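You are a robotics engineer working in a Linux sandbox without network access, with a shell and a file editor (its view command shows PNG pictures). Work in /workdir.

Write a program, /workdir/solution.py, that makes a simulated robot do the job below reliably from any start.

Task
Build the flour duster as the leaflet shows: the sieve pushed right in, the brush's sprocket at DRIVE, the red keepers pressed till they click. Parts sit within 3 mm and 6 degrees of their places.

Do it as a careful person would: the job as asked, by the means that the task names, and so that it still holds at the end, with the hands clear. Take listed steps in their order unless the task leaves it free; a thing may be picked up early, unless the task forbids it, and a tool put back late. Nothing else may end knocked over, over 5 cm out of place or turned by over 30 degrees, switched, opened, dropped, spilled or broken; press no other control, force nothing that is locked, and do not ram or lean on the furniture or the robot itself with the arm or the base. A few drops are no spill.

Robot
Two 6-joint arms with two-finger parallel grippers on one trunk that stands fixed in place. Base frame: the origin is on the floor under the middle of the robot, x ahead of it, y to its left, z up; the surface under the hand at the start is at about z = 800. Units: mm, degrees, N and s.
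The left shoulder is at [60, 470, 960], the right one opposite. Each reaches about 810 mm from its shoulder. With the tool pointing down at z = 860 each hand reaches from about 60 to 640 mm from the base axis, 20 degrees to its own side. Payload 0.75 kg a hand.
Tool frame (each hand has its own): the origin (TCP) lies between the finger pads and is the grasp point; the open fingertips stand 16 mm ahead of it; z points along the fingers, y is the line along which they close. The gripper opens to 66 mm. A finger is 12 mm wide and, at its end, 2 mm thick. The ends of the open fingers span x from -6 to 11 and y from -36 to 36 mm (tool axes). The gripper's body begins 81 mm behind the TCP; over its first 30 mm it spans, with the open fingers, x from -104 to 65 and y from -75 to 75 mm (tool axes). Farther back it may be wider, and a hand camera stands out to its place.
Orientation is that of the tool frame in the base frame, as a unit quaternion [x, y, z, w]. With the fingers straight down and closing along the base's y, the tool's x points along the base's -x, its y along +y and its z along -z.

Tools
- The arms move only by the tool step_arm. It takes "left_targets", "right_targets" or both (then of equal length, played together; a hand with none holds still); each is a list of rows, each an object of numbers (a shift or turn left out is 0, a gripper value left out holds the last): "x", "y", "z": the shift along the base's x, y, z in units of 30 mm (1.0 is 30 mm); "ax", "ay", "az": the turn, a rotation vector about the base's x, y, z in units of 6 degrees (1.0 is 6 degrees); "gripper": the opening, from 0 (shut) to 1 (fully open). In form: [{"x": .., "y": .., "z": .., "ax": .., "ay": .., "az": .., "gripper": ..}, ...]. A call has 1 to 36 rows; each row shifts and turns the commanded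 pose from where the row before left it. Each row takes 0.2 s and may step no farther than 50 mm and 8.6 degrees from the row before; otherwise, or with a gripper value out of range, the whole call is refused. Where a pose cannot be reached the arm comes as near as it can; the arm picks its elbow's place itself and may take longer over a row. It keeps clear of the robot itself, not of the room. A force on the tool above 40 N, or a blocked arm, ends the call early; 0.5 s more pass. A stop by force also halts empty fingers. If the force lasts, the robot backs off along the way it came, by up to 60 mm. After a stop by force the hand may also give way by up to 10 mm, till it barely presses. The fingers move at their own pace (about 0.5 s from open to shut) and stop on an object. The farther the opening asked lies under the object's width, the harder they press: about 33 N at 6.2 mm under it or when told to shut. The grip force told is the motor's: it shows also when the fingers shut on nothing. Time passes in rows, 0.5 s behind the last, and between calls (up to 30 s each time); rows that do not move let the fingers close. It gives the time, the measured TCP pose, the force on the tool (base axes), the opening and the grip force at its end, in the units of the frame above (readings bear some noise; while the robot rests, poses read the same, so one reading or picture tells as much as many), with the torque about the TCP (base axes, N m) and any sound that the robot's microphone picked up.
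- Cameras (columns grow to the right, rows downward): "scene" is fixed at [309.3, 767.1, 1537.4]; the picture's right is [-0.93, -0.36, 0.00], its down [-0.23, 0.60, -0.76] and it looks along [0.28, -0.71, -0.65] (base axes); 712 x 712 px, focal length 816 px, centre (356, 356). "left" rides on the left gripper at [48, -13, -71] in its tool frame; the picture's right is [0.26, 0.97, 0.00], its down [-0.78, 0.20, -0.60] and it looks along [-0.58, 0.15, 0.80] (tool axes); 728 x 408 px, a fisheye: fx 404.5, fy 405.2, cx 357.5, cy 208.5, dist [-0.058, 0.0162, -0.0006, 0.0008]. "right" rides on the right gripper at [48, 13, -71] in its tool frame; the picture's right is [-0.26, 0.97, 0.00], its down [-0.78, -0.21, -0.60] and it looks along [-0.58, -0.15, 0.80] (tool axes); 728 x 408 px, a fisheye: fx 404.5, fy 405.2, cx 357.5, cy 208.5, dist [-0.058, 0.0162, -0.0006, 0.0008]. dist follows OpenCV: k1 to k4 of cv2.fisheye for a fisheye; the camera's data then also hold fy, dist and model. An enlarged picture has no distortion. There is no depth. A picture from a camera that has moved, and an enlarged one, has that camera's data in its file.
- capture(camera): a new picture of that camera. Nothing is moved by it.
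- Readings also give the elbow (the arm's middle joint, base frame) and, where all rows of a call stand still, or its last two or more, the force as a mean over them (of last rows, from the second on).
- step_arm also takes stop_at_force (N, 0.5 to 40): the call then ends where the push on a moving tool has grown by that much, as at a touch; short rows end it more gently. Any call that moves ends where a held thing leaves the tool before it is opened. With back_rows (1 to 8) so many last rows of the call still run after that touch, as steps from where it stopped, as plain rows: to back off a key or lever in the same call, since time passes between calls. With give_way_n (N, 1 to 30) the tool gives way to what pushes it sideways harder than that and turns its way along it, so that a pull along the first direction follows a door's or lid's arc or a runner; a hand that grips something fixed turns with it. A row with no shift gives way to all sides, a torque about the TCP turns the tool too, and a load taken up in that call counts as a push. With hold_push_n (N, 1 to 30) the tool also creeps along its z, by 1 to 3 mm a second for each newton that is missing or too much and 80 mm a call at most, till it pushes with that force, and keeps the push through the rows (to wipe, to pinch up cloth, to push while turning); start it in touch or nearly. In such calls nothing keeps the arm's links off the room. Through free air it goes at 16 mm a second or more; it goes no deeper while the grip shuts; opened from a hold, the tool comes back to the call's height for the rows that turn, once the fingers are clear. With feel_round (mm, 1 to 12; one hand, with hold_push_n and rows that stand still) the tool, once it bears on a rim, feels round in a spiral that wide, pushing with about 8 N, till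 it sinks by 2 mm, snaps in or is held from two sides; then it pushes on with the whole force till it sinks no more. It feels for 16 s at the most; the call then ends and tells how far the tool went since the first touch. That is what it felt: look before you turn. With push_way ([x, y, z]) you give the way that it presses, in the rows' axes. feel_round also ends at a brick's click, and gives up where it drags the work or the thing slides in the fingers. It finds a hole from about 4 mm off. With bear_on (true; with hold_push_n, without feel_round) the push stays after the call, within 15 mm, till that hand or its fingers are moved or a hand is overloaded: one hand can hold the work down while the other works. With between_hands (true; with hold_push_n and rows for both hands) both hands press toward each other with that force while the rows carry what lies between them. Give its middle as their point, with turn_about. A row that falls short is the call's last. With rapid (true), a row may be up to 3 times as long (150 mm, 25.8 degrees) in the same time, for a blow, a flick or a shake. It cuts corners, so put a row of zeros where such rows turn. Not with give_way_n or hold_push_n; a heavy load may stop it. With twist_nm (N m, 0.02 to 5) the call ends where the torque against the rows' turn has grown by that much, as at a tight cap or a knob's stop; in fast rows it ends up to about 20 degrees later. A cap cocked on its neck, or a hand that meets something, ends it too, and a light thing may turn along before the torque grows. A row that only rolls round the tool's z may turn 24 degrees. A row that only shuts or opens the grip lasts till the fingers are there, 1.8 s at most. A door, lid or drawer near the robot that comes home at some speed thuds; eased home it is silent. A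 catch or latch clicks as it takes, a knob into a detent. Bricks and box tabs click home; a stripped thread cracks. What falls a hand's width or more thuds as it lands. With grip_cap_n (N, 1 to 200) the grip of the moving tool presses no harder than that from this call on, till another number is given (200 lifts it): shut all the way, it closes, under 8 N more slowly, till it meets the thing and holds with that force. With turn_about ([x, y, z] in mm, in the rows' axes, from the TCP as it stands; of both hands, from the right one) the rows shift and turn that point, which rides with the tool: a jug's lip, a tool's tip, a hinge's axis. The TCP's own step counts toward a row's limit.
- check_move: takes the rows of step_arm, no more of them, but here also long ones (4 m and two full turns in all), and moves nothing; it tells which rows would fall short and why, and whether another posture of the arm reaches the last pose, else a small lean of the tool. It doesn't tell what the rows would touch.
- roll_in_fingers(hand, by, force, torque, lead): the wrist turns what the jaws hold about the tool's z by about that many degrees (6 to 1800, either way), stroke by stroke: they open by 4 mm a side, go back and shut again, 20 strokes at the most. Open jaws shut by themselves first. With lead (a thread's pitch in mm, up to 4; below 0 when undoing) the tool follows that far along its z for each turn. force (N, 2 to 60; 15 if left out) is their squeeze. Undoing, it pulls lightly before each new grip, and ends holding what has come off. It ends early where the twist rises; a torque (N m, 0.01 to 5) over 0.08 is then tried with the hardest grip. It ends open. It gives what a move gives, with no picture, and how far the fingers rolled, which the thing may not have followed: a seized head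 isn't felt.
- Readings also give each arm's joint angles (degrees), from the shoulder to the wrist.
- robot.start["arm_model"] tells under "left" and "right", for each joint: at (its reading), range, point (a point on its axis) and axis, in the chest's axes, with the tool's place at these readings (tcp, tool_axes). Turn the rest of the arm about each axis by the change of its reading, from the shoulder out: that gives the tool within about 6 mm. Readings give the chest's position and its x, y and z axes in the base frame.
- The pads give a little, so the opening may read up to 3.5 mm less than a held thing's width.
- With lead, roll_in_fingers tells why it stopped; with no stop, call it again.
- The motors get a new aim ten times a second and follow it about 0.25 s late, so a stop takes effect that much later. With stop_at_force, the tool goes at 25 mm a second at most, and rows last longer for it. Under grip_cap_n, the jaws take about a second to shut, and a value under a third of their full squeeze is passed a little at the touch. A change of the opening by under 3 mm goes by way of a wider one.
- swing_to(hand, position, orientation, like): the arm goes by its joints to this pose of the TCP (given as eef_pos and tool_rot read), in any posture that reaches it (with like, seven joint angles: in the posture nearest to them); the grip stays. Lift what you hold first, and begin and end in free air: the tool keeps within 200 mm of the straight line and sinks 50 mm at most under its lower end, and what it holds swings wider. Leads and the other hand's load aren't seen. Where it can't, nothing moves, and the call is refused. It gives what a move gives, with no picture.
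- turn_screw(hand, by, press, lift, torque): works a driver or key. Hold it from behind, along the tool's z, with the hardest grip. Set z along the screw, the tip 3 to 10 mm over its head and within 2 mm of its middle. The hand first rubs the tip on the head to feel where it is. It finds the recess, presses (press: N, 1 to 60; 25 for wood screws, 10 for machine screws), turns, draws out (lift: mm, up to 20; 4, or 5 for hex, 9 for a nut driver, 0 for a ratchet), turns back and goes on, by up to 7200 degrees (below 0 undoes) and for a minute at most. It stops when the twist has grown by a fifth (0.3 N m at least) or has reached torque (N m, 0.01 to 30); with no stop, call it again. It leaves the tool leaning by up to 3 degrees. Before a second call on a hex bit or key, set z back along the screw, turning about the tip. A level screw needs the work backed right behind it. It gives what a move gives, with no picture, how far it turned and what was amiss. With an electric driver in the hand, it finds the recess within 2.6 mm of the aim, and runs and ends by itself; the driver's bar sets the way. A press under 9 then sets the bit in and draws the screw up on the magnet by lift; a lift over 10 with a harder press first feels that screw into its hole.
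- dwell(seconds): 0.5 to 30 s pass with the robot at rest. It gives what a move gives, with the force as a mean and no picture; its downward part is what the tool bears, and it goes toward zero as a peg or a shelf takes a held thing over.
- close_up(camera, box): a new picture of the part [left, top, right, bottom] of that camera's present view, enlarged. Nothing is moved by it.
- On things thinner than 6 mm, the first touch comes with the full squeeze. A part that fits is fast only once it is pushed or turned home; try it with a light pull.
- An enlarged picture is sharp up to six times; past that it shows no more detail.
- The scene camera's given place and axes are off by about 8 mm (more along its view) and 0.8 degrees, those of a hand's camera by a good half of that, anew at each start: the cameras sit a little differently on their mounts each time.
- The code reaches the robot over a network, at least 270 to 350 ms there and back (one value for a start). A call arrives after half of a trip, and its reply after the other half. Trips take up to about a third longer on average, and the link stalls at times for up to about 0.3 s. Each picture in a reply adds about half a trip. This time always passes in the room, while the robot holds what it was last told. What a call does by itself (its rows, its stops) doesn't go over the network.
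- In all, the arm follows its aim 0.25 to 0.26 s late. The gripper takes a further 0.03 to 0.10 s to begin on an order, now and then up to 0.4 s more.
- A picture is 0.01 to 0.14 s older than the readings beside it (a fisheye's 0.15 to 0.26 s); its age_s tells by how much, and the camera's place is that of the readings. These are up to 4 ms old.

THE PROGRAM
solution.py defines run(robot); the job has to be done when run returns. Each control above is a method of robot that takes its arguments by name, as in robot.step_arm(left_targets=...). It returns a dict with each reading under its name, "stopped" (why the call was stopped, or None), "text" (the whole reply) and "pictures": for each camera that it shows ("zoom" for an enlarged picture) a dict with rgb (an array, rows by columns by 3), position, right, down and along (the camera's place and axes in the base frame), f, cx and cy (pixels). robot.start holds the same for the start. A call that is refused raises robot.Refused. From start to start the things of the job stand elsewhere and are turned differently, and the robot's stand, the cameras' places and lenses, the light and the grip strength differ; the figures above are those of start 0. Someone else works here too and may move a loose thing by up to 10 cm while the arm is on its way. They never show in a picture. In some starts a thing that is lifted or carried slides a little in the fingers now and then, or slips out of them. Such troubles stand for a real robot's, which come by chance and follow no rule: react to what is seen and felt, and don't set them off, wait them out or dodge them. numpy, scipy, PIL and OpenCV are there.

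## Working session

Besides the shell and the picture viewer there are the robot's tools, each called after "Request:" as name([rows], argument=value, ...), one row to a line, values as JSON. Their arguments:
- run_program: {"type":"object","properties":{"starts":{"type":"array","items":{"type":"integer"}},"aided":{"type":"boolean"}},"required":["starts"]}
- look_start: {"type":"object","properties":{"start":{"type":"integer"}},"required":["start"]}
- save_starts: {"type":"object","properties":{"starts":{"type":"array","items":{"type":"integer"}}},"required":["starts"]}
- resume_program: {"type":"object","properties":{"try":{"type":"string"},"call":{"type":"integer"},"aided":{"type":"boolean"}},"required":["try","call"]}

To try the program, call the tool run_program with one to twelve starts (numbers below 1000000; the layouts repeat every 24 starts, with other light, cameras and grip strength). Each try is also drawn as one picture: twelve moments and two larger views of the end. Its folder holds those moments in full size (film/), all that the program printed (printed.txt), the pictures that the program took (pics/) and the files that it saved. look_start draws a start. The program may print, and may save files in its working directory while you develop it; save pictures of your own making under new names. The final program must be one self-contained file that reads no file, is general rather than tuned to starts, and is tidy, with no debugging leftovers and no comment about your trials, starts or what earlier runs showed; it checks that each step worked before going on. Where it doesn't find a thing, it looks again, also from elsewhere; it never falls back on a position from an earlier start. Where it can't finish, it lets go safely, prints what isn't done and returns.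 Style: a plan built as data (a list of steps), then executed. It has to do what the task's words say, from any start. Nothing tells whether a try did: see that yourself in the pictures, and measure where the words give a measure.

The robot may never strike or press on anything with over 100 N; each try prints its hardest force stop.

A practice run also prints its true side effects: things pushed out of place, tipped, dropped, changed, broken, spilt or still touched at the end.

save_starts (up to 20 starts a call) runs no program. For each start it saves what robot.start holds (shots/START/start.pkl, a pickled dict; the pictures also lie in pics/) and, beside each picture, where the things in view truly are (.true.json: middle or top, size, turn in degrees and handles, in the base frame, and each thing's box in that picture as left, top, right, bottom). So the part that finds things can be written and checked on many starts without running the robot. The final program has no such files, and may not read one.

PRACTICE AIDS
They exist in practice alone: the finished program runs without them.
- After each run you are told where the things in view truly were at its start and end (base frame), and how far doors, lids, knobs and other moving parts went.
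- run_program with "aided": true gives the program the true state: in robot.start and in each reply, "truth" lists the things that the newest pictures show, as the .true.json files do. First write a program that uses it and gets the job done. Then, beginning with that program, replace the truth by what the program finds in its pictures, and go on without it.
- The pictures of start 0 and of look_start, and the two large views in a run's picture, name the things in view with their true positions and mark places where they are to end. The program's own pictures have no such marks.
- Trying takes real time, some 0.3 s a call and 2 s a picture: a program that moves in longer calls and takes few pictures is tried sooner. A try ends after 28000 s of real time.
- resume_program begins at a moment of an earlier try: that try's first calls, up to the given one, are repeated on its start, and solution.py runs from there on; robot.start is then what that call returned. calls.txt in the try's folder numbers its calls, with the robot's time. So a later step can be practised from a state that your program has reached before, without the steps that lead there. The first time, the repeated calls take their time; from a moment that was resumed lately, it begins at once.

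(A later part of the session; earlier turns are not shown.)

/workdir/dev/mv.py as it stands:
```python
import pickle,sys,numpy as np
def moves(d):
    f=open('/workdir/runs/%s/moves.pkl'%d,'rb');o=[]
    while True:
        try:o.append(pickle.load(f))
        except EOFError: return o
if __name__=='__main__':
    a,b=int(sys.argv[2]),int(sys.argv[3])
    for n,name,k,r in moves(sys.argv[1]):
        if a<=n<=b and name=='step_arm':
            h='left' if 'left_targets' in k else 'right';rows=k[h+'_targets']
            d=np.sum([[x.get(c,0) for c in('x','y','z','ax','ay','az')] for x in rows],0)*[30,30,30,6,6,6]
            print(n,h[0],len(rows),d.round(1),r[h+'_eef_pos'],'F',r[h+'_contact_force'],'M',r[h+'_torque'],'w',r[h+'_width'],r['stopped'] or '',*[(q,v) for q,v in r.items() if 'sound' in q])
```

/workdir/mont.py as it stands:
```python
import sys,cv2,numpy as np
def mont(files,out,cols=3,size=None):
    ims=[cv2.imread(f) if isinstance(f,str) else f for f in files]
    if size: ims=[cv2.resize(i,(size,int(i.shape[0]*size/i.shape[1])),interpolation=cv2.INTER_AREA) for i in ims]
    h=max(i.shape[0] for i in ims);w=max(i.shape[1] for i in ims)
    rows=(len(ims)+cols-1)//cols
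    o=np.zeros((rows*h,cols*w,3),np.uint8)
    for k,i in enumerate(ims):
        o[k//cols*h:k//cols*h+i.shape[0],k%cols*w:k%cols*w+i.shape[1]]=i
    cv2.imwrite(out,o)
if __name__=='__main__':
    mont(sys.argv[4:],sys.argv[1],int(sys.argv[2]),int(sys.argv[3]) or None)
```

Request:
resume_program(try="014_start13", call=126, aided=true)

```text
start 13: the program ran to its end; ended at 406 s after 76 calls; force stops 0; side effects: none; picture: runs/022_start13/film.png
truly, at the start (base frame, mm): flour duster trough middle [666.0, 27.0, 844.0], turned -81.0 degrees; sieve drawer middle [708.0, 380.0, 824.0], turned 96.0 degrees; shaft bearing middle [484.0, 145.0, 809.0], turned -90.0 degrees; shaft bearing middle [486.0, 76.0, 809.0], turned 60.0 degrees; brush roller middle [536.0, -263.0, 833.0], turned -89.0 degrees; duster lid middle [663.0, -313.0, 824.0], turned -83.0 degrees; bearing keeper middle [449.0, 418.0, 813.0], turned -151.0 degrees; bearing keeper middle [540.0, 300.0, 821.0], turned -33.0 degrees; green parts board middle [640.0, 320.0, 808.0], turned -90.0 degrees
truly, at the end (base frame, mm): flour duster trough middle [447.0, -12.0, 844.0], turned -145.0 degrees; sieve drawer middle [391.0, 75.0, 811.0], turned -144.0 degrees; shaft bearing middle [442.0, 245.0, 809.0], turned -121.0 degrees; shaft bearing middle [442.0, 314.0, 809.0], turned 75.0 degrees; brush roller middle [536.0, -263.0, 833.0], turned -89.0 degrees; duster lid middle [663.0, -313.0, 824.0], turned -83.0 degrees; bearing keeper middle [449.0, 418.0, 813.0], turned -151.0 degrees; bearing keeper middle [540.0, 300.0, 821.0], turned -33.0 degrees; green parts board middle [640.0, 320.0, 808.0], turned -90.0 degrees
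truly, parts that move: dial turns from 0 (shut) to 355 (open) degrees: 0 at the start, 0 to 0 on the way, 0 at the end
push the sieve in: the sieve has shifted in the fingers
push the sieve in: the trough is not where it was
^^^^^^^
  File "/workdir/runs/022_start13/src/g_main.py", line 31, in carry_out
    step(job)
    ~~~~^^^^^
  File "/workdir/runs/022_start13/src/g_main.py", line 17, in <lambda>
    ('push the sieve in', lambda job: job.fit(SIEVE_IN)),
                                      ~~~~~~~^^^^^^^^^^
  File "/workdir/runs/022_start13/src/f_skills.py", line 359, in fit
    thing = max(spare, key=lambda thing: thing.pose[1, 3] + 1000 * bool(self.holder(thing)))
ValueError: max() iterable argument is empty
```

```bash
cd /workdir; cat runs/022_start13/trace.txt | cut -c1-220; ls runs/022_start13/fits
```

```text
[126 0s] == step 5 push the sieve in
[128 260s] spot trough right 1.62 (400.1 54.4 -1.6 y-145.3 t0.3) err [-1.1  1.3 -1.6] y-0 tilt 0 1.2s
[131 269s] spot sieve left 1.81 (706.4 379.9 17.6 y96.0 t0.5) err [-1.7 -0.1  0.6] y-0 tilt 0 0.7s
[131 269s] move_aside 0.4s
[131 269s] take sieve left w32 pad [  0. -28.   9.] tilt 38 q [-10.  52.  57.  18.  35. -28.]
[133 273s] refine sieve left 1.56 (704.5 380.2 19.2 y94.8 t1.0) err [-3.6  0.3  2.2] y-1 tilt 0 0.4s
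[136 278s]   reach 1 [-0.3 -0.2 -0.6] (1.3, 2)
[137 279s]   took w 31.7
[138 281s] set_down sieve (335.0 420.0 -0.5 y-60.0 t0.0) q [ -0.  24. 118. -19.  73. 161.]
[140 288s] hold sieve 0.51 w31.7 moved [-0.2  0.9  1.7 -1.1 -0.1 -0.4] err [-1.3  0.   1.3] y0 tilt 3
[141 291s]   reach 1 [0.  1.4 0.1] (3,)
[147 302s] spot sieve left 2.09 (335.9 421.0 0.7 y-60.1 t0.8) err [-1.1 -0.1  0.7] y-0 tilt 0 1.0s
[147 302s] take sieve left w32 pad [  0. -38.   9.] tilt 1 q [-16.   2. 140.   1.  38. -47.]
[149 306s] refine sieve left 2.11 (336.1 421.4 0.2 y-60.2 t0.3) err [-0.9  0.4  0.2] y-0 tilt 0 0.2s
[152 311s]   took w 31.5
[153 312s] insert sieve q [-50.  32.  85.  -0.  64.   5.]
[155 317s] hold sieve 0.52 w31.5 moved [ -1.2   0.3   8.2  -1.6 -17.6  -1.2] err [-1.1 -0.4  6.6] y1 tilt 6
[157 322s] trough by right 0.43 moved [-1.  -1.5 -0.4 -0.2  0.2  0. ] (399.1 55.3 -0.7 y-145.2 t0.3) err [-2.   2.1 -0.7] y-0 tilt 0
[157 322s] hold sieve 0.32 w31.5 moved [ 0.  -0.5 -1.9  0.5  1.8  1.2] err [-2.2 -2.2  8.3] y-0 tilt 6
[157 322s] PRINT push the sieve in: the sieve has shifted in the fingers
[159 325s] move_aside 0.4s
[159 325s] set_down sieve (334.9 385.0 -0.5 y-90.0 t0.0) q [-15.  10. 129.  -6.  56. -11.]
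[162 333s] hold sieve 0.37 w31.6 moved [-2.   0.4 -6.   0.5 18.9 -0.9] err [-0.   0.7  0. ] y-0 tilt 19
[163 337s]   reach 1 [1.3 0.1 1.1] (3,)
[169 346s] spot sieve left 2.05 (334.0 385.0 0.7 y-90.2 t0.2) err [-1.1 -0.   0.7] y-0 tilt 0 0.9s
[169 346s] take sieve left w32 pad [  0. -38.   9.] tilt 0 q [-20.   2. 141.   0.  37. -19.]
[171 349s] refine sieve left 2.00 (334.1 384.9 0.7 y-90.3 t0.2) err [-0.9 -0.1  0.7] y-0 tilt 0 0.2s
[174 354s]   took w 31.6
[175 356s] insert sieve q [-50.  32.  85.   0.  64.   5.]
[177 359s] hold sieve 0.53 w31.6 moved [-0.4  0.4  0.   0.1  0.2  0.6] err [-1.  -1.2  0.2] y-0 tilt 1
[179 364s] trough by right 0.42 moved [-0.1 -0.3  0.1  0.  -0.   0. ] (399.1 55.6 -0.5 y-145.2 t0.3) err [-2.   2.4 -0.5] y-0 tilt 0
[179 364s] hold sieve 0.52 w31.6 moved [ 1.3 -0.6 -0.6 -0.1  0.3 -0.2] err [-2.1 -0.4  1.6] y0 tilt 1
[185 377s]   home_in 6 [-0.3 -0.9  0.3] [-0.3 -0.1 -0.1]
[186 380s]   push lag [ 2.7 -5.2  3.6] F [-11.4, 14.4, 1.1] w 31.5
[187 383s]   push lag [ 0.1 -1.3  2.2] F [-12.2, 15.1, 0.6] w 31.5
[191 387s] PRINT push the sieve in: the trough is not where it was
[196 394s] spot trough right 0.63 (403.3 65.6 -0.5 y35.4 t10.2) err [-40.5  70.5  -1.2] y-180 tilt 0 1.6s
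[200 400s] spot trough scene 1.78 (446.0 -11.2 -0.6 y-145.3 t0.1) err [-1.   0.8 -0.6] y-0 tilt 0 1.5s
[202 406s] spot trough left 1.87 (446.7 -12.7 1.1 y-145.2 t0.2) err [-0.1 -0.6  1.1] y-0 tilt 0 1.4s
[202 406s] Traceback (most recent call last):
  File "/workdir/dev/hooks.py", line 115, in main
    if not carry_out(job,name,step,tries):
           ~~~~~~~~~^^^^^^^^^^^^^^^^^^^^^
  File "/workdir/runs/022_start13/src/g_main.py", line 31, in carry_out
    step(job)
    ~~~~^^^^^
  File "/workdir/runs/022_start13/src/g_main.py", line 17, in <lambda>
    ('push the sieve in', lambda job: job.fit(SIEVE_IN)),
                                      ~~~~~~~^^^^^^^^^^
  File "/workdir/runs/022_start13/src/f_skills.py", line 359, in fit
    thing = max(spare, key=lambda thing: thing.pose[1, 3] + 1000 * bool(self.holder(thing)))
ValueError: max() iterable argument is empty

[202 406s] cpu 21
128_spot_trough.jpg
128_spot_trough.pkl
131_spot_sieve.jpg
131_spot_sieve.pkl
133_refine_sieve.jpg
133_refine_sieve.pkl
140_hold_sieve.jpg
140_hold_sieve.pkl
147_spot_sieve.jpg
147_spot_sieve.pkl
149_refine_sieve.jpg
149_refine_sieve.pkl
155_hold_sieve.jpg
155_hold_sieve.pkl
157_hold_sieve.jpg
157_hold_sieve.pkl
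157_lineup.jpg
157_lineup.pkl
162_hold_sieve.jpg
162_hold_sieve.pkl
169_spot_sieve.jpg
169_spot_sieve.pkl
171_refine_sieve.jpg
171_refine_sieve.pkl
177_hold_sieve.jpg
177_hold_sieve.pkl
179_hold_sieve.jpg
179_hold_sieve.pkl
179_lineup.jpg
179_lineup.pkl
196_spot_trough.jpg
196_spot_trough.pkl
200_spot_trough.jpg
200_spot_trough.pkl
202_spot_trough.jpg
202_spot_trough.pkl
```

View /workdir/runs/022_start13/film.png

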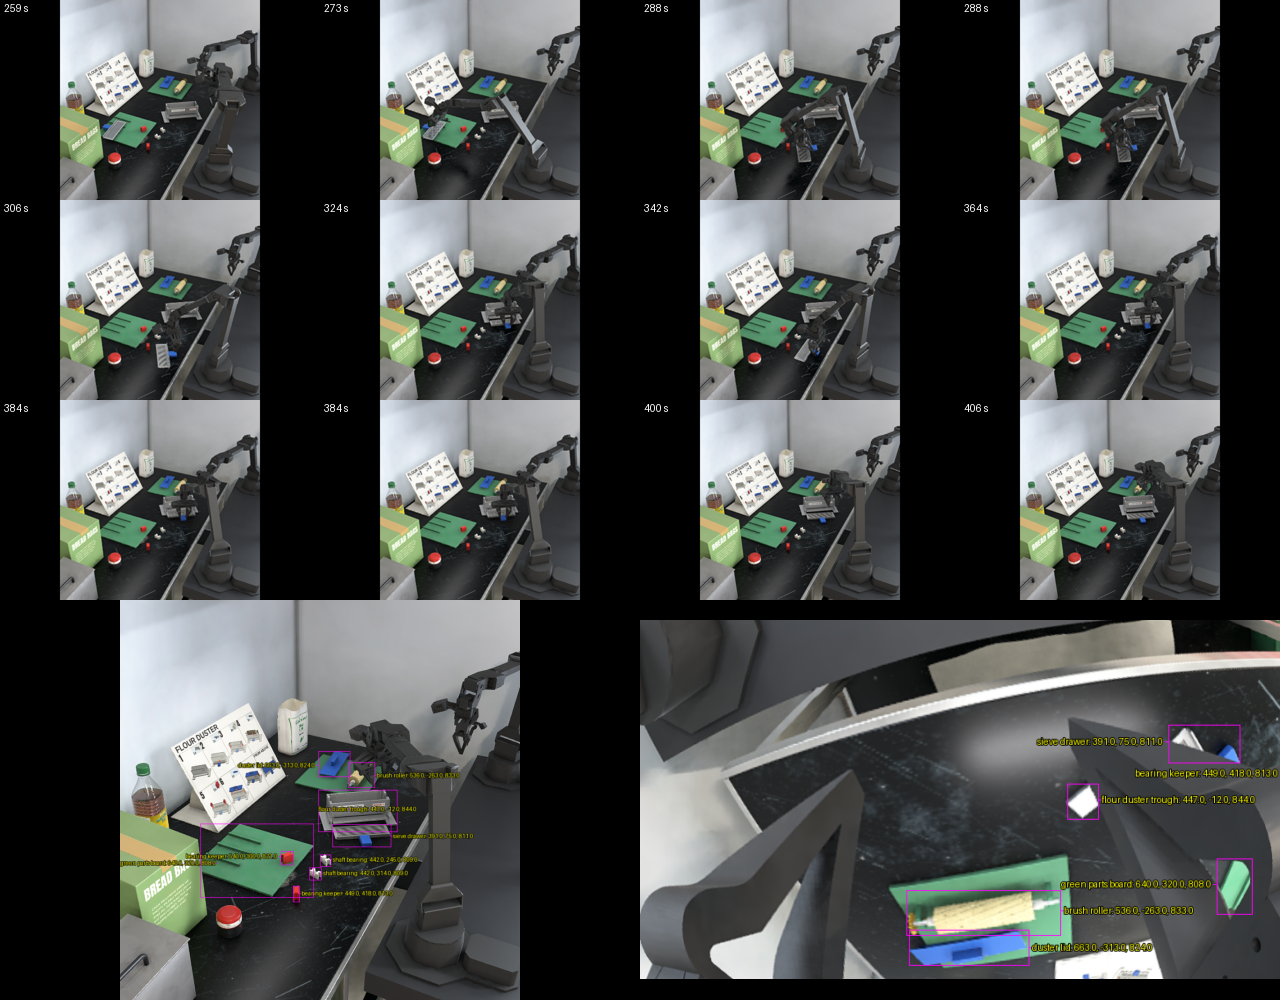

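```bash
cd /workdir; python dev/mv.py 022_start13 176 192; grep SIEVE_IN runs/018_start13/src/g_main.py | head -1; grep -n "sieve\|push\|home_in\|lag" runs/018_start13/trace.txt | cut -c1-200 | head -30; python mont.py v/a.png 2 700 runs/022_start13/fits/179_hold_sieve.jpg runs/022_start13/fits/179_lineup.jpg runs/022_start13/fits/177_hold_sieve.jpg runs/022_start13/fits/155_hold_sieve.jpg; ls runs/022_start13/pics runs/022_start13/film
```

```text
176 l 13 [   7.7 -203.2    4.8    1.4    1.5  -55.9] [313.3, 179.7, 853.6] F [0.0, -0.4, 2.3] M [0.25, 0.14, -0.03] w 31.6 
178 r 13 [118.9 212.3 -59.7  -0.7 -23.6  81.1] [287.8, 9.6, 993.2] F [-3.9, -9.4, -2.1] M [-0.15, 0.14, -0.06] w 66.2 
180 l 5 [ 10.4 -16.   -3.1  -0.7  -1.4   0.8] [322.2, 167.1, 847.2] F [-4.8, 6.0, -0.6] M [-0.14, -0.08, 0.02] w 31.6 
181 l 5 [-0.5 -1.   1.5  0.1 -0.2 -0.4] [321.4, 166.8, 848.5] F [-4.9, 5.9, -0.5] M [-0.16, -0.07, 0.14] w 31.6 
182 l 5 [ 0.2 -0.6  0.4 -0.1 -0.2 -0.1] [320.6, 166.2, 848.7] F [-5.7, 7.4, -0.8] M [-0.14, -0.08, 0.15] w 31.6 
183 l 5 [ 0.9 -0.4  0.3 -0.2  0.2 -0.2] [322.1, 166.7, 848.2] F [-7.9, 9.9, 0.0] M [-0.18, -0.09, 0.16] w 31.6 
184 l 5 [-0.3 -0.7  0.6 -0.3 -0.3 -0.1] [321.9, 163.3, 849.8] F [-4.4, 6.0, -1.1] M [-0.18, -0.05, 0.06] w 31.6 
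185 l 5 [-0.   2.1 -0.5  0.3  0.   0.4] [322.0, 166.9, 848.7] F [-6.0, 8.1, -0.4] M [-0.18, -0.08, 0.1] w 31.6 
186 l 10 [ 22.1 -33.1  -2.1  -0.1   0.2   0.1] [342.2, 139.2, 843.5] F [-11.4, 14.4, 1.1] M [-0.11, -0.09, -0.02] w 31.5 
187 l 11 [ 26.2 -38.3  -0.5   0.1   0.2  -0.1] [369.4, 101.4, 841.2] F [-12.2, 15.1, 0.6] M [-0.03, 0.0, -0.1] w 31.5 
188 l 2 [-0.7  6.8 -1.6  0.8  0.2 -0.4] [369.4, 101.4, 841.0] F [0.1, 0.6, 1.4] M [0.2, 0.12, 0.07] w 31.5 
189 l 1 [0 0 0 0 0 0] [370.1, 100.3, 841.8] F [-4.4, 4.2, -0.4] M [-0.1, -0.04, 0.03] w 41.3 
190 l 6 [ 0.3 -4.  57.5 -0.8 -0.4 -0.4] [370.2, 97.6, 888.5] F [1.1, -0.7, -4.7] M [-0.12, -0.17, -0.03] w 41.3 
192 l 1 [0. 0. 0. 0. 0. 0.] [370.3, 97.3, 889.3] F [1.3, -2.2, -5.2] M [-0.09, -0.2, -0.01] w 41.3 
SIEVE_IN = Fitting(SIEVE, shift(0, -23.3, 26.5), [(0, -86, 9), (0, -70, 4.5), (0, -48, 3.8), (0, 3, 3.8)], True)
2:[128 260s] == step 5 push the sieve in
3:[131 269s] spot sieve left 1.72 (706.2 380.2 16.9 y95.9 t0.5) err [-1.7  0.2 -0.1] y-0 tilt 0 0.9s
5:[131 269s] take sieve left w32 pad [  0. -28.   9.] tilt 37 q [-10.  53.  56.  17.  36. -27.]
6:[133 273s] refine sieve left 1.39 (706.2 380.0 17.5 y96.1 t0.5) err [-1.8  0.   0.5] y0 tilt 0 0.3s
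10:[146 291s] set_down sieve (335.3 420.2 -0.5 y-60.0 t0.0) q [ -0.  23. 118. -18.  73. 161.]
11:[148 298s] hold sieve 0.49 w31.5 moved [-4.5  2.7  2.4  1.7 -0.1 -0.3] err [-0.7 -2.6  1.1] y-1 tilt 5
13:[155 312s] spot sieve left 1.85 (333.8 425.5 0.6 y-59.4 t0.7) err [-1.1  0.5  0.6] y-0 tilt 0 0.8s
14:[155 312s] take sieve left w32 pad [  0. -38.   9.] tilt 1 q [-15.   2. 140.   0.  38. -45.]
15:[157 316s] refine sieve left 1.98 (334.8 425.8 -0.9 y-59.9 t0.5) err [-0.3  0.8 -0.9] y-1 tilt 0 0.2s
19:[166 329s] insert sieve q [-50.  32.  84.  -0.  63.   5.]
21:[172 340s] hold sieve 0.50 w31.2 moved [ 0.5  1.9 -2.  -0.6  6.2 -0.7] err [-0.2  0.4  0.5] y-0 tilt 5
25:[181 354s]   push lag [-1.7  1.4  0. ] F [-4.4, 5.9, 0.0] w 31.2
26:[182 358s]   push lag [ 0.1 -2.3 -0.9] F [-10.2, 14.4, 6.4] w 31.2
27:[186 363s] after sieve 0.39 0.49 [-0.1  0.7  1.1 -0.3 -0.9 -0.2] trough [ 0.7  2.1  0.4 -0.1  0.   0.1] err [-0.9 -0.7  0.3] y-0 tilt 0 err [-0.6 -2.1 -2.1] y-0 tilt 0
28:[189 369s] view sieve 0.46 0.42 [-1.1  2.4 -0.1  1.3 -1.5  0.3] trough [ 0.3  2.   0.5 -0.1 -0.1 -0. ] err [-0.6 -0.4  0.3] y-0 tilt 0 err [ 1.4 -2.4 -3.2] y0 tilt 0
42:[214 410s]   push lag [-0.4  0.6 -7.1] F [-1.2, 1.0, 12.5] w 14.3
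49:[224 424s]   push lag [-0.1 -0.  -8.6] F [4.5, -3.0, 12.1] w 14.3
56:[238 443s]   push lag [ 0.2 -0.2 -1.7] F [0.8, -1.3, 1.8] w 14.3
57:[239 446s]   push lag [-0.7  0.9 -4.2] F [2.5, -1.5, 3.9] w 14.3
72:[268 492s]   push lag [-0.6 -0.4 -2.1] F [1.2, -0.8, 3.1] w 14.2
73:[269 495s]   push lag [-0.6 -0.1 -1.8] F [1.4, -1.7, 4.0] w 14.2
runs/022_start13/film:
00_259s.png
01_273s.png
02_288s.png
03_288s.png
04_306s.png
05_324s.png
06_342s.png
07_364s.png
08_384s.png
09_384s.png
10_400s.png
11_406s.png

runs/022_start13/pics:
157_zoom.json
157_zoom.png
159_zoom.json
159_zoom.png
162_zoom.json
162_zoom.png
165_left.json
165_left.png
173_left.json
173_left.png
180_zoom.json
180_zoom.png
183_left.json
183_left.png
189_left.json
189_left.png
191_zoom.json
191_zoom.png
197_left.json
197_left.png
205_zoom.json
205_zoom.png
207_left.json
207_left.png
213_left.json
213_left.png
216_zoom.json
216_zoom.png
229_zoom.json
229_zoom.png
234_zoom.json
234_zoom.png
237_scene.json
237_scene.png
238_zoom.json
238_zoom.png
240_zoom.json
240_zoom.png
```

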